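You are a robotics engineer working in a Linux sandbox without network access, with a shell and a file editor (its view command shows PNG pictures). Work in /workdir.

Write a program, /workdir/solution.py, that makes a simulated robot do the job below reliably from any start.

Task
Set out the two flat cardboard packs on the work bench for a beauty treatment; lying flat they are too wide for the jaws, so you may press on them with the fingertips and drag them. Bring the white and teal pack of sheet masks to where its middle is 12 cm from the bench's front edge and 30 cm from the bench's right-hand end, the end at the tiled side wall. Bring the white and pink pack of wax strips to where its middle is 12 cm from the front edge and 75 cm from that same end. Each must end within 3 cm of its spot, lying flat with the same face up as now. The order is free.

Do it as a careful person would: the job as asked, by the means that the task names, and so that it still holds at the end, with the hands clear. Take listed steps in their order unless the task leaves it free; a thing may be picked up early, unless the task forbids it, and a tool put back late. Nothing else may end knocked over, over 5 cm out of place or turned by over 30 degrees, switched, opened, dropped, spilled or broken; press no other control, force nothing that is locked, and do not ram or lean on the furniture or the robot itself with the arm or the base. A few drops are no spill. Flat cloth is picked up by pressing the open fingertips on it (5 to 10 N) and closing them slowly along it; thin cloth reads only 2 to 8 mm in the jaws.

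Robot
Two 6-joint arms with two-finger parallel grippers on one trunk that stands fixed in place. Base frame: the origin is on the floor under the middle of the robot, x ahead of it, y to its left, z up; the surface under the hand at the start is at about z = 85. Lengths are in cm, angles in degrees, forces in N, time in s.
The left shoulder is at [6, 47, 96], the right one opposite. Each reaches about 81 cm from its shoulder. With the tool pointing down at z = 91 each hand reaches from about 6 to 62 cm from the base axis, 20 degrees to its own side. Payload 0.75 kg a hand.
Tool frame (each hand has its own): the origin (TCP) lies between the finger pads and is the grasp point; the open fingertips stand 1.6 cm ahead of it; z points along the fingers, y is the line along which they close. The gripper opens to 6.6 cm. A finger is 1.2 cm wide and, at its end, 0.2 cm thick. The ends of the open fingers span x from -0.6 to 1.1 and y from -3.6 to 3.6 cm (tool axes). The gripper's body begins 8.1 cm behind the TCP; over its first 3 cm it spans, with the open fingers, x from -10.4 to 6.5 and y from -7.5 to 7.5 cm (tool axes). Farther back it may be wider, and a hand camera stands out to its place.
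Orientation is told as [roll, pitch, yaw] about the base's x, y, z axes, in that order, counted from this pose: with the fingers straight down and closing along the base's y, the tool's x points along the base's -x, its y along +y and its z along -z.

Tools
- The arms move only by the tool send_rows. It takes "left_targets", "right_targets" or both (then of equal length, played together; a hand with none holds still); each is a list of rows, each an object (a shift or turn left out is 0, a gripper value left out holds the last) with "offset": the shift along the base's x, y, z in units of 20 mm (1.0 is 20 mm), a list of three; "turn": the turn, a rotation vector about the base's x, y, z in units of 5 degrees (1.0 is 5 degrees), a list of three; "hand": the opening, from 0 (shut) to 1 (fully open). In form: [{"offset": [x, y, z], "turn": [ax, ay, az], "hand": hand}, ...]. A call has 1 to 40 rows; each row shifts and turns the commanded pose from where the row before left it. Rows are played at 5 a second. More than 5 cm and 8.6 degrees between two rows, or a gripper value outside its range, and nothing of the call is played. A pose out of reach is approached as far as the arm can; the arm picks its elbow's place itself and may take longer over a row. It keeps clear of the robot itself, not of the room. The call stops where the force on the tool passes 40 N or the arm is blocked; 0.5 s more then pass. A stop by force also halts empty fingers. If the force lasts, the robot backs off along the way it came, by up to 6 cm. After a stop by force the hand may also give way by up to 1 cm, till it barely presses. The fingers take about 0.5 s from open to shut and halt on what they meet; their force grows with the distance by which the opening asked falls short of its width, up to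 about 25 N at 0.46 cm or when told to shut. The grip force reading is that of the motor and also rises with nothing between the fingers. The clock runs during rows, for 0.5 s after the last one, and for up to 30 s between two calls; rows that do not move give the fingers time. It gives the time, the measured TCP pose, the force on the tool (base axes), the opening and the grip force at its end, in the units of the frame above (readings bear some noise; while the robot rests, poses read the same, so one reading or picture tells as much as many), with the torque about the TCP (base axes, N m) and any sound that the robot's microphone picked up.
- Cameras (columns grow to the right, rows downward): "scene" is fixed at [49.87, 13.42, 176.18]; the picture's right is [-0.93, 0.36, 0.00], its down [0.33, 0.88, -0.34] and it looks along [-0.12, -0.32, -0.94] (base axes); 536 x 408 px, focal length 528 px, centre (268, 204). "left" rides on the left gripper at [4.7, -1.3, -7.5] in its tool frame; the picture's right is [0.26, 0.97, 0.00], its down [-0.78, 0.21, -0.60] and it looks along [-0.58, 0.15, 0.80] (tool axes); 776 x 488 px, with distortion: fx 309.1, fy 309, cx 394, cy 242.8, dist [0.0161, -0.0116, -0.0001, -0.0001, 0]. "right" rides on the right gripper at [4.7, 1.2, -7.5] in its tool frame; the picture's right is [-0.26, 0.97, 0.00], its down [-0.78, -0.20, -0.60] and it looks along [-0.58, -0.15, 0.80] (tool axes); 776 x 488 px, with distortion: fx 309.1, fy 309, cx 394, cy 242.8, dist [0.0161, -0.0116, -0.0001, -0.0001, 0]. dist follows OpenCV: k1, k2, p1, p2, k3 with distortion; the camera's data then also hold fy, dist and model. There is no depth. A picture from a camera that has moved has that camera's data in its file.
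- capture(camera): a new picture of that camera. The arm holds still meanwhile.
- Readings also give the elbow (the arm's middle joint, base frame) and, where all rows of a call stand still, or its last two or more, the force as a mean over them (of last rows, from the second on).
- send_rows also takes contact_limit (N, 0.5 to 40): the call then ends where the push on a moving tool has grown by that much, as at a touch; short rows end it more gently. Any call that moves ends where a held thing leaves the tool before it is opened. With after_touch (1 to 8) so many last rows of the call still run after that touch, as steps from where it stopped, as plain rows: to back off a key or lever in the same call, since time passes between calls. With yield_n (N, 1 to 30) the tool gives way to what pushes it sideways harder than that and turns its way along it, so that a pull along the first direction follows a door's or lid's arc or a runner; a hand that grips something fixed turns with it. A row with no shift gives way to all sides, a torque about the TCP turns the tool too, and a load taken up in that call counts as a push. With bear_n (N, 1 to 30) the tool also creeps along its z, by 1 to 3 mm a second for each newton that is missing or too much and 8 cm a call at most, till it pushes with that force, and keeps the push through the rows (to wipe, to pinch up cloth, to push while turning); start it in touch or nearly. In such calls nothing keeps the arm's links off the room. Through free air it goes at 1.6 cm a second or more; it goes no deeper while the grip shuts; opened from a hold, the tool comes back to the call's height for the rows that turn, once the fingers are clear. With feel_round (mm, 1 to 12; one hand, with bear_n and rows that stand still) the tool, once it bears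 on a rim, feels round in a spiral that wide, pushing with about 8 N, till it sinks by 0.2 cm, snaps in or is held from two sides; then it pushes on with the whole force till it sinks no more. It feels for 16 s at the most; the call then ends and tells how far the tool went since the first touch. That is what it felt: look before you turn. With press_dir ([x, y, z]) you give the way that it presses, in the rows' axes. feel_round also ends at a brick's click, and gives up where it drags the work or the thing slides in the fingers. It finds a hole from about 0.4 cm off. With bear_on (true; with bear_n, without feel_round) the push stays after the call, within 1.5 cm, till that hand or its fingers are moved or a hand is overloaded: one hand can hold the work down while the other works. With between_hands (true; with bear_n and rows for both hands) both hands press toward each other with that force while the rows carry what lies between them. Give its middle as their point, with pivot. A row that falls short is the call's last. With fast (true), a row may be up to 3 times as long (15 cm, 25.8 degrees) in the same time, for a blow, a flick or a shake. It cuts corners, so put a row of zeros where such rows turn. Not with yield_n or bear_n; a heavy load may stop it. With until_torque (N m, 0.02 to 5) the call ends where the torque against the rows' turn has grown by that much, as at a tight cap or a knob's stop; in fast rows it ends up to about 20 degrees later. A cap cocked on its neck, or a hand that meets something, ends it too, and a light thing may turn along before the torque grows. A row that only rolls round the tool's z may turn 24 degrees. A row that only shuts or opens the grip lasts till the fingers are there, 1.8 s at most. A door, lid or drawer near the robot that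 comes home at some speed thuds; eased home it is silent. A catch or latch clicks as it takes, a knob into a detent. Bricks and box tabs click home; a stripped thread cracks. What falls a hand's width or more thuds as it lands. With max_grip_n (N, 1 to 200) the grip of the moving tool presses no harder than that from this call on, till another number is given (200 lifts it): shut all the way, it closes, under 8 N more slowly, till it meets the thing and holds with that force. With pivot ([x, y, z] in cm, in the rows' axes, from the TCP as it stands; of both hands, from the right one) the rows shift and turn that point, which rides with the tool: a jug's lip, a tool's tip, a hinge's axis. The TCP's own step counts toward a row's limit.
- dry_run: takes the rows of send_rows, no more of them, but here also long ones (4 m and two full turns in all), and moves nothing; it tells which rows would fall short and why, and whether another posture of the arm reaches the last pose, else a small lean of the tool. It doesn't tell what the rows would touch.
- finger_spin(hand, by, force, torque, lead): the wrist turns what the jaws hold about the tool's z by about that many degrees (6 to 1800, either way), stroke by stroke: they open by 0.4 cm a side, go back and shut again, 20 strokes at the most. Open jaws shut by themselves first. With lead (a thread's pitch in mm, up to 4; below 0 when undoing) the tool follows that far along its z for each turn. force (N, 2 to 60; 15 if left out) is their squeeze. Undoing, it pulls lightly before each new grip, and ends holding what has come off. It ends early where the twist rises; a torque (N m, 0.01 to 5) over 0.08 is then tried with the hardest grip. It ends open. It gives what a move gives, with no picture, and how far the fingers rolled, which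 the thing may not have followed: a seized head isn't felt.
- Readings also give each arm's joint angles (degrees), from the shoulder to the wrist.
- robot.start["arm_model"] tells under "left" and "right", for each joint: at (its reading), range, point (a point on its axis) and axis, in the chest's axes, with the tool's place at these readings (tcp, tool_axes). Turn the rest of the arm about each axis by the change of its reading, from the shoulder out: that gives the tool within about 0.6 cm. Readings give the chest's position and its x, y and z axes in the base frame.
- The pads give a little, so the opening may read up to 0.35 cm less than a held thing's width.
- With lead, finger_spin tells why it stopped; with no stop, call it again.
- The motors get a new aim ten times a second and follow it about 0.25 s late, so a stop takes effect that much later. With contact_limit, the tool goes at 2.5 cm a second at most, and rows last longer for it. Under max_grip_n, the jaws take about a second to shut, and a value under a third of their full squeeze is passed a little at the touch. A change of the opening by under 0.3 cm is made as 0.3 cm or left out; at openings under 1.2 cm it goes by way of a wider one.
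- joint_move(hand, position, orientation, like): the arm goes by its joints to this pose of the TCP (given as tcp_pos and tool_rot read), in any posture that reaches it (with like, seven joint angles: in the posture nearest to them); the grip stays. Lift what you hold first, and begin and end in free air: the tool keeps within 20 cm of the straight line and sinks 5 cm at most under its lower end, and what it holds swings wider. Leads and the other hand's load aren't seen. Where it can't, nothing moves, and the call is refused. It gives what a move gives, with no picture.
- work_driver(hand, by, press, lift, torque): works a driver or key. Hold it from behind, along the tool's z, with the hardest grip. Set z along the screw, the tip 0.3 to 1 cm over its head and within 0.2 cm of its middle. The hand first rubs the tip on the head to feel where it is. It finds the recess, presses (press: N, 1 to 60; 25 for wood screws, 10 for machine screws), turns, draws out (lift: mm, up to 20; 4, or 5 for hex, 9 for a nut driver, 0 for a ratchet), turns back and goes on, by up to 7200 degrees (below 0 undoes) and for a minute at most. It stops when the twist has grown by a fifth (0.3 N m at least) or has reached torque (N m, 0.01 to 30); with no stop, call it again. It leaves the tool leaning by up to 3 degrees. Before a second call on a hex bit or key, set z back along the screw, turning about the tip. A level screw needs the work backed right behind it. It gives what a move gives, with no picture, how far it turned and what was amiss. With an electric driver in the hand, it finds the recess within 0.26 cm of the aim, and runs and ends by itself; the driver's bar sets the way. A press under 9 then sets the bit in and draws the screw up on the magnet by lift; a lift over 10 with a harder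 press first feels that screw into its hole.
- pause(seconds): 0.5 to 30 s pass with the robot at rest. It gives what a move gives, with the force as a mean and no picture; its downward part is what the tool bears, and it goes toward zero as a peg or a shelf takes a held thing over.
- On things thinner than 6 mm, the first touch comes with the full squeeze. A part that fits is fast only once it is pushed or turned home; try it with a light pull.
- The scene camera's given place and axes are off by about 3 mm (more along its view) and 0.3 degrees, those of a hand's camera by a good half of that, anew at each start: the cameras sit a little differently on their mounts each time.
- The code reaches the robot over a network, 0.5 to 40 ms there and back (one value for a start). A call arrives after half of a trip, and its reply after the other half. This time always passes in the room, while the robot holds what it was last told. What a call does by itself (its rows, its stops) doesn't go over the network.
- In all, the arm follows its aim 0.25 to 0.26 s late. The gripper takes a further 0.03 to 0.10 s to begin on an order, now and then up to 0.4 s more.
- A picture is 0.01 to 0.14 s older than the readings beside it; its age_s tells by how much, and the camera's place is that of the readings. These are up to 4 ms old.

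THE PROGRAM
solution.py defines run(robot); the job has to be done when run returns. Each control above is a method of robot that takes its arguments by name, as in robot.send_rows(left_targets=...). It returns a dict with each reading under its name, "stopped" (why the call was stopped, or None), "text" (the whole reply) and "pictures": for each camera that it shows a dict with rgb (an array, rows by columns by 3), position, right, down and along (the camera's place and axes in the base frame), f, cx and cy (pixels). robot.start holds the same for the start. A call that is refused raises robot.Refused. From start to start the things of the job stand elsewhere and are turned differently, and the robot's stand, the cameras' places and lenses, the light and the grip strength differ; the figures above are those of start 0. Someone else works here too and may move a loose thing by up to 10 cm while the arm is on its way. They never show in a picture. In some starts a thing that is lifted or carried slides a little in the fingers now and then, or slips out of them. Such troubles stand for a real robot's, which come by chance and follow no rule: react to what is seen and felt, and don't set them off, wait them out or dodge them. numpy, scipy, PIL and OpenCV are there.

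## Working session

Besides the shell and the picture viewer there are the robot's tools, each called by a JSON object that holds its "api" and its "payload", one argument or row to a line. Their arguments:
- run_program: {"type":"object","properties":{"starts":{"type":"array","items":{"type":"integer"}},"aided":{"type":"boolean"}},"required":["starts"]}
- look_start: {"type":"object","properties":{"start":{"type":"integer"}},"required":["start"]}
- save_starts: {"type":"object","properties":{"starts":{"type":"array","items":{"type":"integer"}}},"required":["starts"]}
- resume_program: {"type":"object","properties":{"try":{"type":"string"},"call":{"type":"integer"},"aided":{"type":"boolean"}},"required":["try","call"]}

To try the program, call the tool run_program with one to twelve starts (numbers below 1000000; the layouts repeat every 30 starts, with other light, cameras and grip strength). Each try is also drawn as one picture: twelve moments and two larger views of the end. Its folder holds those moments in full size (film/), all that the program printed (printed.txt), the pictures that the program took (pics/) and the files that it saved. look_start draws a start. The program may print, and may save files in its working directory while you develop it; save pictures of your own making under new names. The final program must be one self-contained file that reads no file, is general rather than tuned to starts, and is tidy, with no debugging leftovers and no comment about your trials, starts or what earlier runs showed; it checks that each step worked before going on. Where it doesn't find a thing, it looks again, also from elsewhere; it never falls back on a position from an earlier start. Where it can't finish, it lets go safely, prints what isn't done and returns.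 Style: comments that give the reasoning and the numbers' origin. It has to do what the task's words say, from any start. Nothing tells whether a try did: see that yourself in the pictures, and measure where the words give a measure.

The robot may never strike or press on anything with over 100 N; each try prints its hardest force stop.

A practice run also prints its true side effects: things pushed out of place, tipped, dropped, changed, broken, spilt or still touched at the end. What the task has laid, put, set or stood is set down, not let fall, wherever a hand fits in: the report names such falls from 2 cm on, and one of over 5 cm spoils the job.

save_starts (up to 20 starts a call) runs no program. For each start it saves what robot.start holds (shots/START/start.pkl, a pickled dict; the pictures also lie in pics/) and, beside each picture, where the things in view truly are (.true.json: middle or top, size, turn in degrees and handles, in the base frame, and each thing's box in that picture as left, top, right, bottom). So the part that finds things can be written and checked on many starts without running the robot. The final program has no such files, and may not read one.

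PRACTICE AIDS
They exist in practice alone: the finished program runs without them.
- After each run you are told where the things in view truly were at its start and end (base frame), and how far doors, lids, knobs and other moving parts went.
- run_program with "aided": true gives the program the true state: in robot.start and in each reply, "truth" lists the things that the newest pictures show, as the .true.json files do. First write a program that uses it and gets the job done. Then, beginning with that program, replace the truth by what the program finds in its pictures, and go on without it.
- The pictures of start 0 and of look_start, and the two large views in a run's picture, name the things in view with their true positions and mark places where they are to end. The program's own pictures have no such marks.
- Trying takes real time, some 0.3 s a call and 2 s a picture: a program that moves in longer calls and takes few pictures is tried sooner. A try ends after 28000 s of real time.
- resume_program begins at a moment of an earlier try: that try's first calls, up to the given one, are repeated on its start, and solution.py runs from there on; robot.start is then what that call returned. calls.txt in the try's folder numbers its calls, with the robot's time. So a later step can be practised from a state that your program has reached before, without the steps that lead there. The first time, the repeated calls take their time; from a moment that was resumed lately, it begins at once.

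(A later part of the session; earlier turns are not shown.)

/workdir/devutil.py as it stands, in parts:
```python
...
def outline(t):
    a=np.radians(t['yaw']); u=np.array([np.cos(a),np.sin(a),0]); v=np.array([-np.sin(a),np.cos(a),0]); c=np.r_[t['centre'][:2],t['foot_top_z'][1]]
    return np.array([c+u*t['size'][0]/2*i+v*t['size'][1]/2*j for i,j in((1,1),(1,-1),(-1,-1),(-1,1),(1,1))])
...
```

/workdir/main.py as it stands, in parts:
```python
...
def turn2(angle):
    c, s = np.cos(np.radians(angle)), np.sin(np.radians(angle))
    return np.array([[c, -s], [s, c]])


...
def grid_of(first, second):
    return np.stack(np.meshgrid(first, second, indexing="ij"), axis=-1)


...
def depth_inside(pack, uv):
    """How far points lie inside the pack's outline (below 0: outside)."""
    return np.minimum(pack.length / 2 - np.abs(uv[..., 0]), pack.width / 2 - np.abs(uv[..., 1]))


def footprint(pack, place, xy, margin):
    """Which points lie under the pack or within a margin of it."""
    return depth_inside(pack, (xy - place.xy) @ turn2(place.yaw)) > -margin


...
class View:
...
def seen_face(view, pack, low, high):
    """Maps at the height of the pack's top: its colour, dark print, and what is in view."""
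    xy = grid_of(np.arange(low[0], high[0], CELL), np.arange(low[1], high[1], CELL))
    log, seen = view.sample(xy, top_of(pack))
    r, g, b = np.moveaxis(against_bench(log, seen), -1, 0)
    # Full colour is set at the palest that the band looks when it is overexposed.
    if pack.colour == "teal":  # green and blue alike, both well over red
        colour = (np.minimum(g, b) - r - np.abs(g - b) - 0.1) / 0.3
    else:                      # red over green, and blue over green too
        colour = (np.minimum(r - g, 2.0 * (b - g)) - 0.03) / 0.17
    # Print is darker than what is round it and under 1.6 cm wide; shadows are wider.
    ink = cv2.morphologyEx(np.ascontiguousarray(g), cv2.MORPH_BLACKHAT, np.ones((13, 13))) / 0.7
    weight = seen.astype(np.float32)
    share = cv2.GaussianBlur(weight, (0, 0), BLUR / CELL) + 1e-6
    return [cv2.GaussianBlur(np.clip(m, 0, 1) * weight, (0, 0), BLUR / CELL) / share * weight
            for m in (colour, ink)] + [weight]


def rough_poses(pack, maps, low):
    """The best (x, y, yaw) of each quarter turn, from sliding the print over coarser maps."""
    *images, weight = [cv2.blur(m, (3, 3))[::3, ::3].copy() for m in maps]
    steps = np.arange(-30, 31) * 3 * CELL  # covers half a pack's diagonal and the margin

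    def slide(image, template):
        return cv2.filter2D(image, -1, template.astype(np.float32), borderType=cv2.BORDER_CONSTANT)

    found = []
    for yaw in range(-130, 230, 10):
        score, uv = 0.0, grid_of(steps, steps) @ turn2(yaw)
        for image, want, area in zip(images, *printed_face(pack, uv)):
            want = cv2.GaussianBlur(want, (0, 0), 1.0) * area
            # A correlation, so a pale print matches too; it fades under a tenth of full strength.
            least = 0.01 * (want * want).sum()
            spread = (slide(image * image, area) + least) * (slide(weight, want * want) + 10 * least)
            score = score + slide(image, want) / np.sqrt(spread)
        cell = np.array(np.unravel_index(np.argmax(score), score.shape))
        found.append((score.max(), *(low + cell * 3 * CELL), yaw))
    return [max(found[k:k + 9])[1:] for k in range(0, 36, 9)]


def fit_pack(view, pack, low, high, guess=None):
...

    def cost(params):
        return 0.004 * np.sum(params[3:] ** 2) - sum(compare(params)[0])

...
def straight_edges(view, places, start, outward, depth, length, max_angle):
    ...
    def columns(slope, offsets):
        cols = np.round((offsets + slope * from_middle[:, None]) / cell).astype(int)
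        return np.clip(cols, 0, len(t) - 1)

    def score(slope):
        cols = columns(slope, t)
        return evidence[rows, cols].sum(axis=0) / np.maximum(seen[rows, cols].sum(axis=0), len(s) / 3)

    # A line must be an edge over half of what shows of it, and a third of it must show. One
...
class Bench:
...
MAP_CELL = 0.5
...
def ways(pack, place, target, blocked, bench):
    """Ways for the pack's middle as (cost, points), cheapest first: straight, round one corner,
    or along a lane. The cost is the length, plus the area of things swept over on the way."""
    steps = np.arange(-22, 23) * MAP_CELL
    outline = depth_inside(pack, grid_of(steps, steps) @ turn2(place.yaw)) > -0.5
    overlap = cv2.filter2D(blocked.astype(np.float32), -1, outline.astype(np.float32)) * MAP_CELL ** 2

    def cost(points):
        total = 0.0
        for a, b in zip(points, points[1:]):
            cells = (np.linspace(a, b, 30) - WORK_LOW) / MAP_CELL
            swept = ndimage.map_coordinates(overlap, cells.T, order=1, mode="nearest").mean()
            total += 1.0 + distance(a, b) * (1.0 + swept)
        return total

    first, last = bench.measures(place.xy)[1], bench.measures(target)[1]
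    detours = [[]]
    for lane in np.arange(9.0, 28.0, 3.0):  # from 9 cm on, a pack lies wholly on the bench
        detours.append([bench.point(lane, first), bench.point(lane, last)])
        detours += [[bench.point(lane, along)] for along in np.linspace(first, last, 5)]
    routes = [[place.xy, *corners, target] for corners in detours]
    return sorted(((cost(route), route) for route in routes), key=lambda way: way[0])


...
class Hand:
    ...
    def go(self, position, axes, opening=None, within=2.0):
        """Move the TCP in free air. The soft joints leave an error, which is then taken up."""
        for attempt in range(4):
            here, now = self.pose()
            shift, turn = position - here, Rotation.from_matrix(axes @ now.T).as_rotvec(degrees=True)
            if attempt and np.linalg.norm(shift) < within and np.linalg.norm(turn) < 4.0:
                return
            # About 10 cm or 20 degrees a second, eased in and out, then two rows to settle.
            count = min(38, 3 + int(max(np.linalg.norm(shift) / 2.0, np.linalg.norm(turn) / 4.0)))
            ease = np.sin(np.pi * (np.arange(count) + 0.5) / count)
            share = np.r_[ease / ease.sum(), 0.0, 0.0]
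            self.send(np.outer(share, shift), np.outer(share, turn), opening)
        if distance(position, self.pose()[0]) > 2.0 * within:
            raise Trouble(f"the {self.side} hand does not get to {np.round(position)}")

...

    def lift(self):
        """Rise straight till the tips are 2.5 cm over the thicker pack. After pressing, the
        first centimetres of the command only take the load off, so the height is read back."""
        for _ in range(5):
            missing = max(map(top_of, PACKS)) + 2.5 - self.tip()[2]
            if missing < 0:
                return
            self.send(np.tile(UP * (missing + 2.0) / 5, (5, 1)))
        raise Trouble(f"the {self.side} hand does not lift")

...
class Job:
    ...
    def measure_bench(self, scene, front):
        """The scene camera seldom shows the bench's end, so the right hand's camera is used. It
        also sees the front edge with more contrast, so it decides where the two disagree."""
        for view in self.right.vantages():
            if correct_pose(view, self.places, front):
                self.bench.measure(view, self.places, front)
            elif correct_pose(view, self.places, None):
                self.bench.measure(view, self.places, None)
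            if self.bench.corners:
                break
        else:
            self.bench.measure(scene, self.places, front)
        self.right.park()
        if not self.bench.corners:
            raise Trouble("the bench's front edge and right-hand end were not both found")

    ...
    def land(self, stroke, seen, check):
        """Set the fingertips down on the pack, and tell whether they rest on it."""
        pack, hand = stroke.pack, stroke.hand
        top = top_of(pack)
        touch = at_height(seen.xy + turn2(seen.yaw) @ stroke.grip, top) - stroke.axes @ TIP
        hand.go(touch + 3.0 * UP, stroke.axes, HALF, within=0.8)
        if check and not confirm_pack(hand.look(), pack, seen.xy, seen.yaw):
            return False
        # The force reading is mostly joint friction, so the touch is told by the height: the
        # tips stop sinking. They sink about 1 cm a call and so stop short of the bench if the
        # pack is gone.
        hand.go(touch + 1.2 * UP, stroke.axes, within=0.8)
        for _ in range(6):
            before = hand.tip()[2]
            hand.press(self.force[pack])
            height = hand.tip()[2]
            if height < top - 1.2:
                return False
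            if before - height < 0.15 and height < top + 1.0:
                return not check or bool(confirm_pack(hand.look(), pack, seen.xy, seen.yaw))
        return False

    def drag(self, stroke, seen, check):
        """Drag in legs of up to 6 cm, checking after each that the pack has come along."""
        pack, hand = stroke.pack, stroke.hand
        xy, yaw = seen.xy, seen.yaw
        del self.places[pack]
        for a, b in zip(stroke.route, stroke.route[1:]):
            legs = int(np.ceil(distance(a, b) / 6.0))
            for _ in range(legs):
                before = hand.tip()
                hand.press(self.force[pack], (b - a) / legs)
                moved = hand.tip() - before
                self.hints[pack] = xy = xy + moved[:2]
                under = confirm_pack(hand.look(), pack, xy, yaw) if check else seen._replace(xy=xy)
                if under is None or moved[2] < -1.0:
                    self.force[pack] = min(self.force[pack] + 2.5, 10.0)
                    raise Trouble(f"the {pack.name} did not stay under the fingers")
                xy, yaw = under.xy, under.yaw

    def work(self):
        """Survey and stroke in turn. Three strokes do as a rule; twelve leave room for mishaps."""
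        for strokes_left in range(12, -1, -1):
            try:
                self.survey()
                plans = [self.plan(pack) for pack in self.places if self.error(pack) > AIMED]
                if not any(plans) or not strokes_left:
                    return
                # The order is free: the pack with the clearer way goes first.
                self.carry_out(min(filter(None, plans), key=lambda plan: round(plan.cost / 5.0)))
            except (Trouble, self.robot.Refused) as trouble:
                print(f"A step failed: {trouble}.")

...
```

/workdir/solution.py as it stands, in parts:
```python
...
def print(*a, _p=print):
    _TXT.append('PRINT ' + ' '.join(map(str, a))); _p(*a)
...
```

```bash
cd /workdir && cp main.py main_v3.py && python3 - <<'E'
s=open('main.py').read()
def rep(a,b):
    global s
    assert s.count(a)==1,(s.count(a),a)
    s=s.replace(a,b)
rep('''        score, uv = 0.0, grid_of(steps, steps) @ turn2(yaw)''','''        score, uv = 0.0, grid_of(steps, steps) @ turn2(yaw)''')
rep('''            least = 0.01 * (want * want).sum()
            spread = (slide(image * image, area) + least) * (slide(weight, want * want) + 10 * least)
''','''            full = (want * want).sum()
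            spread = slide(image * image, area) + 0.01 * full
            spread *= slide(weight, want * want) + 0.1 * full
''')
rep('''        cols = columns(slope, t)
        return evidence[rows, cols].sum(axis=0) / np.maximum(seen[rows, cols].sum(axis=0), len(s) / 3)
''','''        cells = rows, columns(slope, t)
        return evidence[cells].sum(axis=0) / np.maximum(seen[cells].sum(axis=0), len(s) / 3)
''')
rep('''    outline = depth_inside(pack, grid_of(steps, steps) @ turn2(place.yaw)) > -0.5
    overlap = cv2.filter2D(blocked.astype(np.float32), -1, outline.astype(np.float32)) * MAP_CELL ** 2
''','''    outline = footprint(pack, place, place.xy + grid_of(steps, steps), 0.5).astype(np.float32)
    overlap = cv2.filter2D(blocked.astype(np.float32), -1, outline) * MAP_CELL ** 2
''')
rep('''    steps = np.arange(-22, 23) * MAP_CELL
''','''    steps = np.arange(-22, 23) * MAP_CELL  # covers half a pack's diagonal
''')
rep('''            shift, turn = position - here, Rotation.from_matrix(axes @ now.T).as_rotvec(degrees=True)
''','''            shift = position - here
            turn = Rotation.from_matrix(axes @ now.T).as_rotvec(degrees=True)
''')
rep('''    # Full colour is set at the palest that the band looks when it is overexposed.
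''','''    # The first number lies over the bench's own unevenness of tint. The second is so low that
    # a band counts in full both in shade and in bright light.
''')
rep('''    def cost(params):
        return 0.004''','''    def cost(params):  # the camera's errors are weighted just enough to break ties
        return 0.004''')
rep('''        """The scene camera seldom shows the bench's end, so the right hand's camera is used. It
        also sees the front edge with more contrast, so it decides where the two disagree."""''',
'''        """The bench's end may lie outside the scene camera's view, so the right hand's camera is
        used. That one sees the front edge against the dark drawers, not against the beige floor,
        so it decides where the two disagree."""''')
rep('''        """Survey and stroke in turn. Three strokes do as a rule; twelve leave room for mishaps."""
''','''        """Survey and stroke in turn. A pack needs one stroke, or two with a change of hands;
        twelve leave room for corrections and mishaps."""
''')
rep('''        # The force reading is mostly joint friction, so the touch is told by the height: the
        # tips stop sinking. They sink about 1 cm a call and so stop short of the bench if the
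        # pack is gone.
''','''        # The force reading is mostly joint friction, so the touch is told by the height: the
        # tips stop sinking. At 1.6 cm a second they sink little over 1 cm a call, and so stop
        # short of the bench if the pack is gone.
''')
rep('''    def lift(self):
        """Rise straight''','''    def lift(self):
        """Rise straight''')
rep('''        """Drag in legs of up to 6 cm, checking after each that the pack has come along."""''',
'''        """Drag in legs of up to 6 cm, checking after each that the pack has come along and the
        tips have not sunk off it. If it slipped, the next stroke presses harder."""''')
open('main.py','w').write(s)
E
awk 'length>100{print FILENAME": "FNR": "length}' main.py; sed -n 1,200p main.py | sed -n 140,200p; sed -n 405,800p main.py
```

```text
BLUR = 0.3    # print and picture are compared at this blur, which forgives lens and grain

# Where a pack lies, and how well its colour and its ink match (0 to 1). `mark` is the middle
# of what showed of it, in u and v, and `ray` is where the uncorrected camera puts that point.
Sighting = namedtuple("Sighting", "xy yaw colour ink mark ray")


def printed_face(pack, uv):
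    """The colour and the ink expected at points of the pack, and where each is compared."""
    u, v, inside = uv[..., 0], uv[..., 1], depth_inside(pack, uv)
    border = pack.band[0] - pack.band[1] * np.sin(2 * np.pi * v / pack.width)
    colour = ((inside > 0) & (u < border)).astype(np.float32)
    ink = np.zeros_like(colour)
    for start, end, half, darkness, tint in pack.marks:
        mark = (u > start) & (u < end) & (np.abs(v) < half)
        ink[mark], colour[mark] = darkness, tint
    # The colour is also compared 1.5 cm round the pack, where there should be none.
    return (colour, ink), (inside > -1.5, (inside > 0.6) & (u > border + 0.5))


def seen_face(view, pack, low, high):
    """Maps at the height of the pack's top: its colour, dark print, and what is in view."""
    xy = grid_of(np.arange(low[0], high[0], CELL), np.arange(low[1], high[1], CELL))
    log, seen = view.sample(xy, top_of(pack))
    r, g, b = np.moveaxis(against_bench(log, seen), -1, 0)
    # The first number lies over the bench's own unevenness of tint. The second is so low that
    # a band counts in full both in shade and in bright light.
    if pack.colour == "teal":  # green and blue alike, both well over red
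        colour = (np.minimum(g, b) - r - np.abs(g - b) - 0.1) / 0.3
    else:                      # red over green, and blue over green too
        colour = (np.minimum(r - g, 2.0 * (b - g)) - 0.03) / 0.17
    # Print is darker than what is round it and under 1.6 cm wide; shadows are wider.
    ink = cv2.morphologyEx(np.ascontiguousarray(g), cv2.MORPH_BLACKHAT, np.ones((13, 13))) / 0.7
    weight = seen.astype(np.float32)
    share = cv2.GaussianBlur(weight, (0, 0), BLUR / CELL) + 1e-6
    return [cv2.GaussianBlur(np.clip(m, 0, 1) * weight, (0, 0), BLUR / CELL) / share * weight
            for m in (colour, ink)] + [weight]


def rough_poses(pack, maps, low):
    """The best (x, y, yaw) of each quarter turn, from sliding the print over coarser maps."""
    *images, weight = [cv2.blur(m, (3, 3))[::3, ::3].copy() for m in maps]
    steps = np.arange(-30, 31) * 3 * CELL  # covers half a pack's diagonal and the margin

    def slide(image, template):
        return cv2.filter2D(image, -1, template.astype(np.float32), borderType=cv2.BORDER_CONSTANT)

    found = []
    for yaw in range(-130, 230, 10):
        score, uv = 0.0, grid_of(steps, steps) @ turn2(yaw)
        for image, want, area in zip(images, *printed_face(pack, uv)):
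            want = cv2.GaussianBlur(want, (0, 0), 1.0) * area
            # A correlation, so a pale print matches too; it fades under a tenth of full strength.
            full = (want * want).sum()
            spread = slide(image * image, area) + 0.01 * full
            spread *= slide(weight, want * want) + 0.1 * full
            score = score + slide(image, want) / np.sqrt(spread)
        cell = np.array(np.unravel_index(np.argmax(score), score.shape))
        found.append((score.max(), *(low + cell * 3 * CELL), yaw))
    return [max(found[k:k + 9])[1:] for k in range(0, 36, 9)]


    def spot(self, pack):
        return self.point(FROM_FRONT, pack.from_end)


# ------------------------------------------------------------------------- choosing a way

MAP_CELL = 0.5
MAP = grid_of(np.arange(WORK_LOW[0], WORK_HIGH[0], MAP_CELL),
              np.arange(WORK_LOW[1], WORK_HIGH[1], MAP_CELL))


def clutter_map(view, bench, places):
    """Where other things lie on the bench: what is clearly coloured, or darker than a shadow.
    A pack's own shadow shows up to 2.5 cm round it."""
    log, seen = view.sample_bench(MAP, places, 2.5)
    seen &= bench.measures(MAP)[0] > 1.0
    log = against_bench(log, seen)
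    return seen & ((np.ptp(log, axis=2) > 0.3) | (log.mean(axis=2) < -1.1))


def ways(pack, place, target, blocked, bench):
    """Ways for the pack's middle as (cost, points), cheapest first: straight, round one corner,
    or along a lane. The cost is the length, plus the area of things swept over on the way."""
    steps = np.arange(-22, 23) * MAP_CELL  # covers half a pack's diagonal
    outline = footprint(pack, place, place.xy + grid_of(steps, steps), 0.5).astype(np.float32)
    overlap = cv2.filter2D(blocked.astype(np.float32), -1, outline) * MAP_CELL ** 2

    def cost(points):
        total = 0.0
            cells = (np.linspace(a, b, 30) - WORK_LOW) / MAP_CELL
            swept = ndimage.map_coordinates(overlap, cells.T, order=1, mode="nearest").mean()
            total += 1.0 + distance(a, b) * (1.0 + swept)
        return total

    first, last = bench.measures(place.xy)[1], bench.measures(target)[1]
    detours = [[]]
    for lane in np.arange(9.0, 28.0, 3.0):  # from 9 cm on, a pack lies wholly on the bench
        detours.append([bench.point(lane, first), bench.point(lane, last)])
        detours += [[bench.point(lane, along)] for along in np.linspace(first, last, 5)]
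    routes = [[place.xy, *corners, target] for corners in detours]
    return sorted(((cost(route), route) for route in routes), key=lambda way: way[0])


# ------------------------------------------------------------------------------ the hands

TOOL_DOWN = np.diag([-1.0, 1.0, -1.0])  # the tool's axes at orientation [0, 0, 0]
TIP = np.array([1.1, 0.0, 1.6])  # the fingertips' edge that is lowest when the tool leans out
LOOK = np.array([-4.0, 0.0, 12.6])  # a pack here in the tool frame shows whole between the fingers
SHUT, HALF, OPEN = 0.0, 0.5, 1.0  # half open, both fingertips fit well inside the narrower pack


def leaning(yaw, lean):
    """Fingers down and leaning toward the direction `yaw`, with both tips at one height."""
    return Rotation.from_euler("xyz", [0.0, -lean, yaw], degrees=True).as_matrix() @ TOOL_DOWN


class Hand:
    def __init__(self, robot, side):
        self.robot, self.side, self.reading = robot, side, robot.start
        self.sign = 1.0 if side == "left" else -1.0
        model = robot.start["arm_model"][side]
        shoulder, elbow, wrist = (np.array(model["point"][k]) for k in (1, 3, 5))
        self.shoulder = shoulder + robot.start["chest position"]
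        self.span = distance(shoulder, elbow) + distance(elbow, wrist)
        self.tool_length = distance(wrist, model["tcp"])
        self.parked = False

    def pose(self):
        turn = Rotation.from_euler("xyz", self.reading[self.side + "_tool_rot"], degrees=True)
        return np.array(self.reading[self.side + "_tcp_pos"]), turn.as_matrix() @ TOOL_DOWN

    def tip(self):
        position, axes = self.pose()
        return position + axes @ TIP

    def look(self):
        return View(self.robot.capture(camera=self.side)["pictures"][self.side], self.pose()[0])

    def stance(self, points):
        """Tool axes with which the fingertips reach all these points, or None.

        Leaning out adds reach. At least 10 degrees, more than the wrist's error, keeps one edge
        of the tips down; at most 35 keeps the camera 4 cm up. Near full stretch the arm holds
        a force badly, so 6 cm of its span are left unused if possible, and 2.5 cm always.
        """
        heading = np.mean(points, axis=0) - self.shoulder
        for lean in range(10, 36, 5):
            axes = leaning(np.degrees(np.arctan2(heading[1], heading[0])), lean)
            to_wrist = axes @ TIP + self.tool_length * axes[:, 2]
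            spare = self.span - max(distance(point - to_wrist, self.shoulder) for point in points)
            if spare > 6.0:
                break
        return axes if spare > 2.5 else None

    def send(self, shifts, turns=None, opening=None, **options):
        """Play rows given in cm and degrees (the robot's units are 2 cm and 5 degrees)."""
        turns = np.zeros_like(shifts) if turns is None else turns
        rows = [{"offset": (s / 2.0).tolist(), "turn": (t / 5.0).tolist()}
                for s, t in zip(shifts, turns)]
        if opening is not None:
            rows[0]["hand"] = opening
        self.parked = False
        self.reading = self.robot.send_rows(**{self.side + "_targets": rows}, **options)
        if self.reading["stopped"]:
            raise Trouble(f"the {self.side} arm stopped: {self.reading['stopped']}")

    def go(self, position, axes, opening=None, within=2.0):
        """Move the TCP in free air. The soft joints leave an error, which is then taken up."""
        for attempt in range(4):
            here, now = self.pose()
            shift = position - here
            turn = Rotation.from_matrix(axes @ now.T).as_rotvec(degrees=True)
            if attempt and np.linalg.norm(shift) < within and np.linalg.norm(turn) < 4.0:
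                return
            # About 10 cm or 20 degrees a second, eased in and out, then two rows to settle.
            count = min(38, 3 + int(max(np.linalg.norm(shift) / 2.0, np.linalg.norm(turn) / 4.0)))
            ease = np.sin(np.pi * (np.arange(count) + 0.5) / count)
            share = np.r_[ease / ease.sum(), 0.0, 0.0]
            self.send(np.outer(share, shift), np.outer(share, turn), opening)
        if distance(position, self.pose()[0]) > 2.0 * within:
            raise Trouble(f"the {self.side} hand does not get to {np.round(position)}")

    def press(self, force, shift=(0.0, 0.0)):
        """Bear straight down while moving along the bench at 5 cm a second, or standing."""
        count = max(4, int(np.ceil(np.linalg.norm(shift))))
        self.send(np.tile(at_height(shift, 0.0) / count, (count, 1)), bear_n=force,
                  press_dir=[0.0, 0.0, -1.0])

    def lift(self):
        """Rise straight till the tips are 2.5 cm over the thicker pack. After pressing, the
        first centimetres of the command only take the load off, so the height is read back."""
        for _ in range(5):
            missing = max(map(top_of, PACKS)) + 2.5 - self.tip()[2]
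            if missing < 0:
                return
            self.send(np.tile(UP * (missing + 2.0) / 5, (5, 1)))
        raise Trouble(f"the {self.side} hand does not lift")

    def park(self):
        """High in front of its shoulder, clear of the bench and of the scene camera's view.
        With the fingers shut, the right camera sees the bench's corner and the packs from here."""
        if not self.parked:
            self.lift()
            self.go(np.array([24.0, 43.0 * self.sign, 120.0]), leaning(0.0, 7.0), SHUT)
            self.parked = True

    def vantages(self):
        """Views from the parking place and then from other places over the front edge."""
        yield self.look()
        for x, y, z, lean in ((24.0, 35.0, 122.0, 0.0), (26.0, 28.0, 120.0, 15.0),
                              (28.0, 12.0, 116.0, 15.0)):
            self.go(np.array([x, y * self.sign, z]), leaning(0.0, lean), SHUT)
            yield self.look()


# -------------------------------------------------------------------------------- the job

# One drag: the hand, its tool axes, where it presses (in u, v) and the way of the pack's middle.
Stroke = namedtuple("Stroke", "pack hand axes grip route cost")


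class Job:
    def __init__(self, robot):
        self.robot = robot
        self.left, self.right = Hand(robot, "left"), Hand(robot, "right")
        self.bench = Bench()
        self.places = {}  # sightings of the packs that have not been touched since
        self.hints = {}   # where each pack was last seen or left
        self.clutter = None
        # Rubber tips grip card better than card grips the bench, so a light press carries it.
        self.force = dict.fromkeys(PACKS, 5.0)

    def survey(self):
        """Park both hands, then find the packs, the bench's edges and the other things."""
        self.places, front = {}, None
        self.left.park()
        self.right.park()
        for _ in range(3):
            scene = View(self.robot.capture(camera="scene")["pictures"]["scene"])
            found = {pack: find_pack(scene, pack) for pack in PACKS}
            self.places.update({pack: seen for pack, seen in found.items() if seen})
            front = front_edge(scene, self.places) if front is None else front
            if front is not None and len(self.places) == len(PACKS):
                break
        for pack in PACKS:
            if pack not in self.places:
                self.search(pack)
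        self.hints.update({pack: seen.xy for pack, seen in self.places.items()})
        self.measure_bench(scene, front)
        self.clutter = clutter_map(scene, self.bench, self.places)

    def measure_bench(self, scene, front):
        """The bench's end may lie outside the scene camera's view, so the right hand's camera is
        used. That one sees the front edge against the dark drawers, not against the beige floor,
        so it decides where the two disagree."""
        for view in self.right.vantages():
            if correct_pose(view, self.places, front):
                self.bench.measure(view, self.places, front)
            elif correct_pose(view, self.places, None):
                self.bench.measure(view, self.places, None)
            if self.bench.corners:
                break
        else:
            self.bench.measure(scene, self.places, front)
        self.right.park()
        if not self.bench.corners:
            raise Trouble("the bench's front edge and right-hand end were not both found")

    def search(self, pack):
        """Look for a pack with the hands' cameras: where it was left, then along the bench."""
        if pack in self.hints and self.inspect(pack, self.hints[pack]):
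            return
        for hand in (self.right, self.left):
            seen = next(filter(None, (find_pack(view, pack) for view in hand.vantages())), None)
            hand.park()
            if seen and self.inspect(pack, seen.xy):
                return

    def inspect(self, pack, xy):
        """Measure a pack from close by, where the camera's tilt error matters little."""
        hand, point = self.nearest(xy), at_height(xy, top_of(pack))
        axes = hand.stance([point])
        if axes is None:
            return False
        hand.go(point - axes @ LOOK, axes, OPEN)
        seen = find_pack(hand.look(), pack, xy)
        hand.park()
        if seen:
            self.places[pack] = seen
        return bool(seen)

    def nearest(self, xy):
        return min((self.left, self.right), key=lambda hand: distance(xy, hand.shoulder[:2]))

    def error(self, pack):
        return distance(self.places[pack].xy, self.bench.spot(pack))

    def plan(self, pack):
        """The next stroke for a pack, or None if no hand reaches it.

        The hand nearest the spot takes it there. If that one can't reach the pack, the other
        first brings it to the spots' line midway between the shoulders, which both reach.
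        """
        place, spot = self.places[pack], self.bench.spot(pack)
        home = self.nearest(spot)
        other = self.left if home is self.right else self.right
        midway = spot - self.bench.left * spot[1] / self.bench.left[1]
        blocked = self.clutter.copy()
        for neighbour, where in self.places.items():
            if neighbour is not pack:
                blocked |= footprint(neighbour, where, MAP, 0.0)
        options = [(hand, ways(pack, place, target, blocked, self.bench))
                   for hand, target in ((home, spot), (other, midway))]
        # Pressed in the middle, a pack hardly turns; nearer an end only where reach needs it.
        for grip in (np.array([u, 0.0]) for u in (0.0, -2.5, 2.5, -5.0, 5.0)):
            offset = turn2(place.yaw) @ grip
            if self.bench.measures(place.xy + offset)[0] < 3.5:
                continue  # a pack that overhangs the front edge would tip
            for hand, choices in options:
                for cost, route in choices:
                    axes = hand.stance(at_height(np.array(route) + offset, top_of(pack)))
                    if axes is not None and cost < choices[0][0] + 10.0:
                        detour = cost - distance(route[0], route[-1])
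                        return Stroke(pack, hand, axes, grip, route, detour)
        return None

    def carry_out(self, stroke):
        """Get onto the pack and drag it. Someone may move it at any time, so it is checked
        from the looking pose, from just above, and under the fingers."""
        pack, hand, doubted = stroke.pack, stroke.hand, False
        for _ in range(6):
            xy = self.places[pack].xy
            hand.lift()
            hand.go(at_height(xy, top_of(pack)) - stroke.axes @ LOOK, stroke.axes, OPEN)
            seen = find_pack(hand.look(), pack, xy)
            if seen is None:
                raise Trouble(f"the {pack.name} are no longer in front of the hand")
            if distance(seen.xy, xy) > 2.0:
                print(f"The {pack.name} lie elsewhere now; aiming anew.")
                self.places[pack] = seen
                stroke, doubted = self.plan(pack), False
                if stroke is None or stroke.hand is not hand:
                    return
            # If a close check failed but the pack has not moved, that check is what is at fault.
            elif self.land(stroke, seen, check=not doubted):
                self.drag(stroke, seen, check=not doubted)
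                return
            else:
                doubted = True

    def land(self, stroke, seen, check):
        """Set the fingertips down on the pack, and tell whether they rest on it."""
        pack, hand = stroke.pack, stroke.hand
        top = top_of(pack)
        touch = at_height(seen.xy + turn2(seen.yaw) @ stroke.grip, top) - stroke.axes @ TIP
        hand.go(touch + 3.0 * UP, stroke.axes, HALF, within=0.8)
        if check and not confirm_pack(hand.look(), pack, seen.xy, seen.yaw):
            return False
        # The force reading is mostly joint friction, so the touch is told by the height: the
        # tips stop sinking. At 1.6 cm a second they sink little over 1 cm a call, and so stop
        # short of the bench if the pack is gone.
        hand.go(touch + 1.2 * UP, stroke.axes, within=0.8)
        for _ in range(6):
            before = hand.tip()[2]
            hand.press(self.force[pack])
            height = hand.tip()[2]
            if height < top - 1.2:
                return False
            if before - height < 0.15 and height < top + 1.0:
                return not check or bool(confirm_pack(hand.look(), pack, seen.xy, seen.yaw))
        return False

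    def drag(self, stroke, seen, check):
        """Drag in legs of up to 6 cm, checking after each that the pack has come along and the
        tips have not sunk off it. If it slipped, the next stroke presses harder."""
        pack, hand = stroke.pack, stroke.hand
        xy, yaw = seen.xy, seen.yaw
        del self.places[pack]
        for a, b in zip(stroke.route, stroke.route[1:]):
            legs = int(np.ceil(distance(a, b) / 6.0))
            for _ in range(legs):
                before = hand.tip()
                hand.press(self.force[pack], (b - a) / legs)
                moved = hand.tip() - before
                self.hints[pack] = xy = xy + moved[:2]
                under = confirm_pack(hand.look(), pack, xy, yaw) if check else seen._replace(xy=xy)
                if under is None or moved[2] < -1.0:
                    self.force[pack] = min(self.force[pack] + 2.5, 10.0)
                    raise Trouble(f"the {pack.name} did not stay under the fingers")
                xy, yaw = under.xy, under.yaw

    def work(self):
        """Survey and stroke in turn. A pack needs one stroke, or two with a change of hands;
        twelve leave room for corrections and mishaps."""
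        for strokes_left in range(12, -1, -1):
            try:
                self.survey()
                plans = [self.plan(pack) for pack in self.places if self.error(pack) > AIMED]
                if not any(plans) or not strokes_left:
                    return
                # The order is free: the pack with the clearer way goes first.
                self.carry_out(min(filter(None, plans), key=lambda plan: round(plan.cost / 5.0)))
            except (Trouble, self.robot.Refused) as trouble:
                print(f"A step failed: {trouble}.")

    def let_go(self):
        for hand in (self.left, self.right):
            try:
                hand.park()
            except (Trouble, self.robot.Refused) as trouble:
                print(f"Could not park: {trouble}.")

    def report(self):
        for pack in PACKS:
            if pack in self.places and self.bench.corners:
                from_front, from_end = self.bench.measures(self.places[pack].xy)
                verdict = "Done" if self.error(pack) < ALLOWED else "NOT done"
                print(f"{verdict}: the {pack.name} lie {from_front:.1f} cm from the front edge "
                      f"and {from_end:.1f} cm from the right-hand end.")
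            else:
                print(f"NOT done: the {pack.name} could not be measured.")


def run(robot):
    job = Job(robot)
    job.work()
    job.let_go()
    job.report()
```

```bash
cd /workdir && cp main.py solution.py && python3 -c "import solution; print('ok')" && wc -l solution.py && sed -n 1,400p solution.py
```

```text
ok
774 solution.py
"""Set out two flat packs on the work bench by pressing on them and dragging them.

Each round parks the hands, measures the bench and the packs, and makes one stroke: a hand
lands on a pack, drags it and lifts off. Rounds go on until both packs are seen on their spots.
Lengths are in cm, angles in degrees and forces in N, all in the robot's base frame.
"""
from collections import namedtuple

import cv2
import numpy as np
from scipy import ndimage
from scipy.optimize import least_squares, minimize
from scipy.spatial.transform import Rotation

BENCH_Z = 85.0  # the given height of the work surface
UP = np.array([0.0, 0.0, 1.0])

# Sizes and print are measured on the packs' upper faces, from the middle: u runs along the
# length, away from the colour band, and v across it. `band` is the band's inner border (its u
# and the height of its wave), `marks` are (u from, u to, half width, darkness, colour), and
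# `from_end` is the task's distance from the bench's right-hand end.
Pack = namedtuple("Pack", "name colour length width height band marks from_end")
MASKS = Pack("sheet masks", "teal", 15.0, 11.0, 3.5, (-3.6, 0.55),
             ((-2.5, -1.1, 3.9, 0.15, 0.0), (-0.35, 1.0, 0.57, 0.8, 0.0),
              (2.1, 3.55, 0.47, 0.8, 0.0), (4.6, 6.3, 0.95, 0.3, 0.3)), 30.0)
STRIPS = Pack("wax strips", "pink", 16.0, 9.0, 3.0, (-3.5, 0.0),
              ((-2.7, -1.3, 3.2, 0.15, 0.0), (-0.35, 1.25, 0.48, 1.0, 0.0),
               (2.3, 3.9, 0.3, 1.0, 0.0), (4.2, 4.5, 3.6, 0.5, 0.7),
               (5.0, 6.5, 1.0, 0.2, 0.3)), 75.0)
PACKS = (MASKS, STRIPS)
FROM_FRONT = 12.0  # the task's distance from the front edge, for both packs
ALLOWED = 3.0      # the task's tolerance
AIMED = 1.2        # a pack farther off is dragged again; the rest is left for measuring errors

# The part of the bench that is searched: what the arms can reach, and a pack's length more.
WORK_LOW, WORK_HIGH = np.array([18.0, -62.0]), np.array([75.0, 40.0])


class Trouble(Exception):
    """A step did not work."""


def turn2(angle):
    c, s = np.cos(np.radians(angle)), np.sin(np.radians(angle))
    return np.array([[c, -s], [s, c]])


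def unit(vector):
    return vector / np.linalg.norm(vector)


def distance(a, b):
    return float(np.linalg.norm(np.subtract(a, b)))


def at_height(xy, z):
    xy = np.asarray(xy, float)
    return np.concatenate([xy, np.full(xy.shape[:-1] + (1,), z)], axis=-1)


def grid_of(first, second):
    return np.stack(np.meshgrid(first, second, indexing="ij"), axis=-1)


def top_of(pack):
    return BENCH_Z + pack.height


def depth_inside(pack, uv):
    """How far points lie inside the pack's outline (below 0: outside)."""
    return np.minimum(pack.length / 2 - np.abs(uv[..., 0]), pack.width / 2 - np.abs(uv[..., 1]))


def footprint(pack, place, xy, margin):
    """Which points lie under the pack or within a margin of it."""
    return depth_inside(pack, (xy - place.xy) @ turn2(place.yaw)) > -margin


# ------------------------------------------------------------------------------- pictures

class View:
    """A picture with its camera. `pivot` is the TCP for a hand's camera, else None."""

    def __init__(self, picture, pivot=None):
        self.picture = picture
        self.pivot = pivot
        self.position = np.array(picture["position"], float)
        self.axes = np.array([picture["right"], picture["down"], picture["along"]], float)
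        rgb = np.asarray(picture["rgb"], np.float32)
        # In logarithms a shadow only adds a constant; the 12 keeps dark grain from counting.
        self.log = np.log(cv2.GaussianBlur(rgb, (0, 0), 0.7) + 12.0)
        self.free = np.ones(rgb.shape[:2], np.float32)
        if pivot is not None:
            self.free[self._fingers(rgb)] = 0.0

    @staticmethod
    def _fingers(rgb):
        """The fingers are the black that reaches in from the picture's lower border."""
        value = cv2.blur(rgb, (5, 5)).max(axis=2)
        dark = (value < 0.22 * np.percentile(value, 90)).astype(np.uint8)
        labels, _ = ndimage.label(cv2.morphologyEx(dark, cv2.MORPH_OPEN, np.ones((5, 5))))
        fingers = np.isin(labels, labels[-1][labels[-1] > 0]).astype(np.uint8)
        fingers = cv2.morphologyEx(fingers, cv2.MORPH_CLOSE, np.ones((31, 31)))  # highlights
        return cv2.dilate(fingers, np.ones((9, 9))) > 0

    def sample(self, xy, z):
        """Log colours at a grid of points at height z, and which of them are in view."""
        pic = self.picture
        x, y, ahead = np.moveaxis((at_height(xy, z) - self.position) @ self.axes.T, -1, 0)
        x, y = x / np.maximum(ahead, 1.0), y / np.maximum(ahead, 1.0)
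        r2 = np.minimum(x * x + y * y, 3.0)  # the lens model holds only inside the picture
        k1, k2 = pic.get("dist", (0.0, 0.0))[:2]
        stretch = 1 + k1 * r2 + k2 * r2 * r2
        col = (pic["cx"] + pic["f"] * x * stretch).astype(np.float32)
        row = (pic["cy"] + pic.get("fy", pic["f"]) * y * stretch).astype(np.float32)
        log = cv2.remap(self.log, col, row, cv2.INTER_LINEAR, borderMode=cv2.BORDER_REPLICATE)
        return log, (cv2.remap(self.free, col, row, cv2.INTER_LINEAR) > 0.99) & (ahead > 1.0)

    def sample_bench(self, xy, places, margin):
        """The same on the bench, without what the packs cover and a margin round that."""
        log, seen = self.sample(xy, BENCH_Z)
        for pack, place in places.items():
            at_top = xy + (self.position[:2] - xy) * pack.height / (self.position[2] - BENCH_Z)
            seen &= ~(footprint(pack, place, xy, margin) | footprint(pack, place, at_top, margin))
        return log, seen


def against_bench(log, seen):
    """Log colours less the bench's, which fills most of the brighter half of any map. This
    takes out the camera's brightness and colour cast."""
    if not seen.any():
        return np.zeros_like(log)
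    bright = seen & (log[..., 1] >= np.median(log[..., 1][seen]))
    return log - np.median(log[bright], axis=0)


# ------------------------------------------------------------------------- finding a pack

CELL = 0.125  # a map's cell, a little finer than a pixel of the scene camera
BLUR = 0.3    # print and picture are compared at this blur, which forgives lens and grain

# Where a pack lies, and how well its colour and its ink match (0 to 1). `mark` is the middle
# of what showed of it, in u and v, and `ray` is where the uncorrected camera puts that point.
Sighting = namedtuple("Sighting", "xy yaw colour ink mark ray")


def printed_face(pack, uv):
    """The colour and the ink expected at points of the pack, and where each is compared."""
    u, v, inside = uv[..., 0], uv[..., 1], depth_inside(pack, uv)
    border = pack.band[0] - pack.band[1] * np.sin(2 * np.pi * v / pack.width)
    colour = ((inside > 0) & (u < border)).astype(np.float32)
    ink = np.zeros_like(colour)
    for start, end, half, darkness, tint in pack.marks:
        mark = (u > start) & (u < end) & (np.abs(v) < half)
        ink[mark], colour[mark] = darkness, tint
    # The colour is also compared 1.5 cm round the pack, where there should be none.
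    return (colour, ink), (inside > -1.5, (inside > 0.6) & (u > border + 0.5))


def seen_face(view, pack, low, high):
    """Maps at the height of the pack's top: its colour, dark print, and what is in view."""
    xy = grid_of(np.arange(low[0], high[0], CELL), np.arange(low[1], high[1], CELL))
    log, seen = view.sample(xy, top_of(pack))
    r, g, b = np.moveaxis(against_bench(log, seen), -1, 0)
    # The first number lies over the bench's own unevenness of tint. The second is so low that
    # a band counts in full both in shade and in bright light.
    if pack.colour == "teal":  # green and blue alike, both well over red
        colour = (np.minimum(g, b) - r - np.abs(g - b) - 0.1) / 0.3
    else:                      # red over green, and blue over green too
        colour = (np.minimum(r - g, 2.0 * (b - g)) - 0.03) / 0.17
    # Print is darker than what is round it and under 1.6 cm wide; shadows are wider.
    ink = cv2.morphologyEx(np.ascontiguousarray(g), cv2.MORPH_BLACKHAT, np.ones((13, 13))) / 0.7
    weight = seen.astype(np.float32)
    share = cv2.GaussianBlur(weight, (0, 0), BLUR / CELL) + 1e-6
    return [cv2.GaussianBlur(np.clip(m, 0, 1) * weight, (0, 0), BLUR / CELL) / share * weight
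            for m in (colour, ink)] + [weight]


def rough_poses(pack, maps, low):
    """The best (x, y, yaw) of each quarter turn, from sliding the print over coarser maps."""
    *images, weight = [cv2.blur(m, (3, 3))[::3, ::3].copy() for m in maps]
    steps = np.arange(-30, 31) * 3 * CELL  # covers half a pack's diagonal and the margin

    def slide(image, template):
        return cv2.filter2D(image, -1, template.astype(np.float32), borderType=cv2.BORDER_CONSTANT)

    found = []
    for yaw in range(-130, 230, 10):
        score, uv = 0.0, grid_of(steps, steps) @ turn2(yaw)
        for image, want, area in zip(images, *printed_face(pack, uv)):
            want = cv2.GaussianBlur(want, (0, 0), 1.0) * area
            # A correlation, so a pale print matches too; it fades under a tenth of full strength.
            full = (want * want).sum()
            spread = slide(image * image, area) + 0.01 * full
            spread *= slide(weight, want * want) + 0.1 * full
            score = score + slide(image, want) / np.sqrt(spread)
        cell = np.array(np.unravel_index(np.argmax(score), score.shape))
        found.append((score.max(), *(low + cell * 3 * CELL), yaw))
    return [max(found[k:k + 9])[1:] for k in range(0, 36, 9)]


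def fit_pack(view, pack, low, high, guess=None):
    """The best fit of the pack's print between two corners, or from a guess (x, y, yaw)."""
    maps = seen_face(view, pack, low, high)
    uv = grid_of(np.arange(-10, 10.1, CELL), np.arange(-7.5, 7.6, CELL))
    expected, areas = printed_face(pack, uv)
    expected = [cv2.GaussianBlur(m, (0, 0), BLUR / CELL)[::2, ::2] for m in expected]
    areas, uv, top = [a[::2, ::2] for a in areas], uv[::2, ::2], top_of(pack)

    def on_map(params, points):
        """Where points of the pack show. The parameters are x, y and the yaw in fives of
        degrees; for a hand's camera also its tilt about the TCP and its height, in units of
        their given errors, 3 degrees and 0.5 cm."""
        xy = params[:2] + points @ turn2(5.0 * params[2]).T
        if view.pivot is None:
            return xy
        tilt = Rotation.from_rotvec([3.0 * params[3], 3.0 * params[4], 0.0], degrees=True)
        ray = (at_height(xy, top + 0.5 * params[5]) - view.pivot) @ tilt.as_matrix().T
        ray += view.pivot - view.position
        return view.position[:2] + ray[..., :2] * (top - view.position[2]) / ray[..., 2:]

    def compare(params):
        cells = ((on_map(params, uv) - low) / CELL).astype(np.float32)
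        *images, seen = [cv2.remap(m, cells[..., 1], cells[..., 0], cv2.INTER_LINEAR) for m in maps]
        matches = []
        for image, want, area in zip(images, expected, areas):
            w = seen * area
            a = image - (image * w).sum() / (w.sum() + 1e-6)
            b = want - (want * w).sum() / (w.sum() + 1e-6)
            # A correlation; the small constants make it fade when little of the print shows.
            spread = ((w * a * a).sum() + 0.3) * ((w * b * b).sum() + 1.0)
            matches.append(float((w * a * b).sum() / np.sqrt(spread)))
        return matches, seen * sum(expected)

    def cost(params):  # the camera's errors are weighted just enough to break ties
        return 0.004 * np.sum(params[3:] ** 2) - sum(compare(params)[0])

    fits = []
    for x, y, yaw in [guess] if guess else rough_poses(pack, maps, low):
        first = np.array([x, y, yaw / 5.0] + [0.0] * (0 if view.pivot is None else 3))
        simplex = np.vstack([first, first + 0.6 * np.eye(len(first))])
        fits.append(minimize(cost, first, method="Nelder-Mead",
                             options={"initial_simplex": simplex, "xatol": 0.02, "fatol": 1e-4}))
    best = min(fits, key=lambda fit: fit.fun).x
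    matches, shown = compare(best)
    mark = (uv * shown[..., None]).sum(axis=(0, 1)) / (shown.sum() + 1e-6)
    return Sighting(best[:2], 5.0 * best[2], *matches, mark, at_height(on_map(best, mark), top))


def find_pack(view, pack, near=None):
    """The pack, face up, anywhere or round a place; else None. Each of the two matches gives
    1 at most, so colour alone or print alone can't come near the 1.5 asked of their sum."""
    # 22 cm covers half a pack and the 10 cm by which someone may have moved it.
    low, high = (WORK_LOW, WORK_HIGH) if near is None else (near - 22.0, near + 22.0)
    seen = fit_pack(view, pack, low, high)
    return seen if seen.colour + seen.ink > 1.5 else None


def confirm_pack(view, pack, xy, yaw):
    """From close by, whether the pack lies within 2 cm of where it is expected. There the band
    may be out of the picture or the ink behind a finger, so the two matches count together."""
    seen = fit_pack(view, pack, xy - 14.0, xy + 14.0, guess=(*xy, yaw))
    return seen if seen.colour + seen.ink > 1.15 and distance(seen.xy, xy) < 2.0 else None


# ---------------------------------------------------------------------- finding the bench

def straight_edges(view, places, start, outward, depth, length, max_angle):
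    """The long, sharp, straight edges on the bench's plane, in the order met going outward.

    The search starts on the line through `start`, square to `outward`, from length[0] to
    length[1] to the left. The packs at `places` are left out, as their ends may line up like
    an edge. Gives for each edge two points, at the ends of the part that was seen, and by how
    much the tint is cooler beyond the edge (as a difference of logarithms).
    """
    cell, axes = 0.25, np.array([turn2(90) @ outward, outward])
    s, t = np.arange(*length, cell), np.arange(0, depth, cell)
    log, seen = view.sample_bench(start + grid_of(s, t) @ axes, places, 0.5)
    log = against_bench(log, seen)
    grey, cool = log.mean(axis=2), log[..., 1:].mean(axis=2) - log[..., 0]
    # Where the near side is black, the robot is in the way.
    seen = ndimage.binary_erosion(seen, np.ones((5, 7))) & (np.roll(grey, 4, axis=1) > -1.1)
    # Tint counts more than brightness, since shadows change mainly the brightness.
    tone = cv2.blur(np.dstack([grey, 2.0 * (log - grey[..., None])]), (1, 11))
    step = np.linalg.norm(np.roll(tone, 1, axis=1) - np.roll(tone, -1, axis=1), axis=2)
    # A soft shadow is as steep 1 cm to either side; an edge is not. A step of 5 % is still
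    # grain or texture, one of 15 % counts in full.
    sharp = (step - np.minimum(np.roll(step, 4, axis=1), np.roll(step, -4, axis=1))) * seen
    evidence = np.clip((sharp - 0.05) / 0.1, 0, 1)
    rows, from_middle = np.arange(len(s))[:, None], s - s.mean()

    def columns(slope, offsets):
        cols = np.round((offsets + slope * from_middle[:, None]) / cell).astype(int)
        return np.clip(cols, 0, len(t) - 1)

    def score(slope):
        cells = rows, columns(slope, t)
        return evidence[cells].sum(axis=0) / np.maximum(seen[cells].sum(axis=0), len(s) / 3)

    # A line must be an edge over half of what shows of it, and a third of it must show. One
    # that crosses a better line, or comes within 1 cm of it, only borrows from that.
    slopes = np.tan(np.radians(np.arange(-max_angle, max_angle + 0.1, 0.25)))
    scores, lines = np.array([score(slope) for slope in slopes]), []
    while scores.max() > 0.55:
        i, k = np.unravel_index(scores.argmax(), scores.shape)
        lines.append((t[k], slopes[i]))
        scores[np.abs(t - t[k]) < 1.1 + np.abs(slopes - slopes[i])[:, None] * from_middle[-1]] = 0
    edges = []
    for offset, slope in sorted(lines):
        # Fit the line to the steepest place of each row within 0.5 cm of the rough one.
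        cols = columns(slope, offset + np.arange(-2, 3) * cell)
        cols = cols[rows[:, 0], sharp[rows, cols].argmax(axis=1)]
        good = evidence[rows[:, 0], cols] > 0.5
        slope, offset = np.polyfit(from_middle[good], t[cols[good]], 1)
        ends = np.percentile(from_middle[good], [5, 95])
        points = start + np.column_stack([ends + s.mean(), offset + slope * ends]) @ axes
        # The tint is taken over 6 cm to each side, well past the dark gap along the wall.
        near, far = (columns(slope, offset + way * np.arange(0.75, 6, cell)) for way in (-1, 1))
        both = seen[rows, near] & seen[rows, far]
        cooler = np.median((cool[rows, far] - cool[rows, near])[both]) if both.any() else 0.0
        edges.append((points, cooler))
    return edges


def front_edge(view, places):
    """Two points on the bench's front edge, the left one first, or None. It is the first edge
    on the way from the packs to the robot's own table, which ends at about x = 20. The robot
    faces the bench; 10 degrees allow for its stand and for a hand camera's error."""
    edges = straight_edges(view, places, np.array([45.0, 0.0]), np.array([-1.0, 0.0]), 24.0,
                           (-35.0, 65.0), 10.0)
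    return edges[0][0] if edges else None


def bench_corner(view, places, front):
    """The bench's front right corner, or None. The end lies beyond the right shoulder, at the
    first edge where the beige top gives way to the blue-green tiles. They are about 0.1 cooler
    in tint; a shadow or a line of grout has the same tint on both sides."""
    left = unit(front[0] - front[1])
    start = front[1] + left * (-48.0 - front[1, 1]) / left[1]
    for points, cooler in straight_edges(view, places, start, -left, 40.0, (1.0, 24.0), 4.0):
        if cooler > 0.04:
            return start + left * ((points.mean(axis=0) - start) @ left)
    return None


def correct_pose(view, places, front):
    """Correct a hand camera's pose by the packs and the front edge as they are already known,
    and tell whether they agree. Its given 6 degrees of error are 4 cm on the bench. Two of the
    three must show; `front` may be None."""
    sightings = {pack: find_pack(view, pack, place.xy) for pack, place in places.items()}
    sightings = {pack: seen for pack, seen in sightings.items() if seen}
    edge = None if front is None else front_edge(view, sightings)
    if len(sightings) + (edge is not None) < 2:
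        return False

    def misfit(params):
        origin = view.position + params[3:]
        rotation = Rotation.from_rotvec(params[:3], degrees=True)

        def lands(point):
            ray = rotation.apply(point - view.position)
            return (origin + ray * (point[2] - origin[2]) / ray[2])[:2]

        errors = []
        for pack, seen in sightings.items():
            errors += list(lands(seen.ray) - places[pack].xy - turn2(places[pack].yaw) @ seen.mark)
        if edge is not None:
            inward = turn2(-90) @ unit(front[0] - front[1])
            errors += [(lands(point) - front[0]) @ inward for point in at_height(edge, BENCH_Z)]
        # Each term is in units of its likely error: 0.3 cm, then 4 degrees and 0.7 cm.
        return np.r_[np.array(errors) / 0.3, params[:3] / 4.0, params[3:] / 0.7]

    fit = least_squares(misfit, np.zeros(6))
    if np.abs(fit.fun).max() > 3.0:
        return False
    view.position = view.position + fit.x[3:]
    view.axes = Rotation.from_rotvec(fit.x[:3], degrees=True).apply(view.axes)
    return True


class Bench:
    """The bench's corner and direction, as the median of all measurements so far."""

    def __init__(self):
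        self.corners, self.lefts = [], []

    def measure(self, view, places, front):
        """Add what a view shows; where `front` is None, the view must show that edge too."""
        front = front_edge(view, places) if front is None else front
        corner = None if front is None else bench_corner(view, places, front)
        if corner is None:
            return
        self.corners.append(corner)
        self.lefts.append(unit(front[0] - front[1]))
        self.corner = np.median(self.corners, axis=0)
        self.left = unit(np.median(self.lefts, axis=0))
        self.inward = turn2(-90) @ self.left

    def point(self, from_front, from_end):
        return self.corner + from_front * self.inward + from_end * self.left
```

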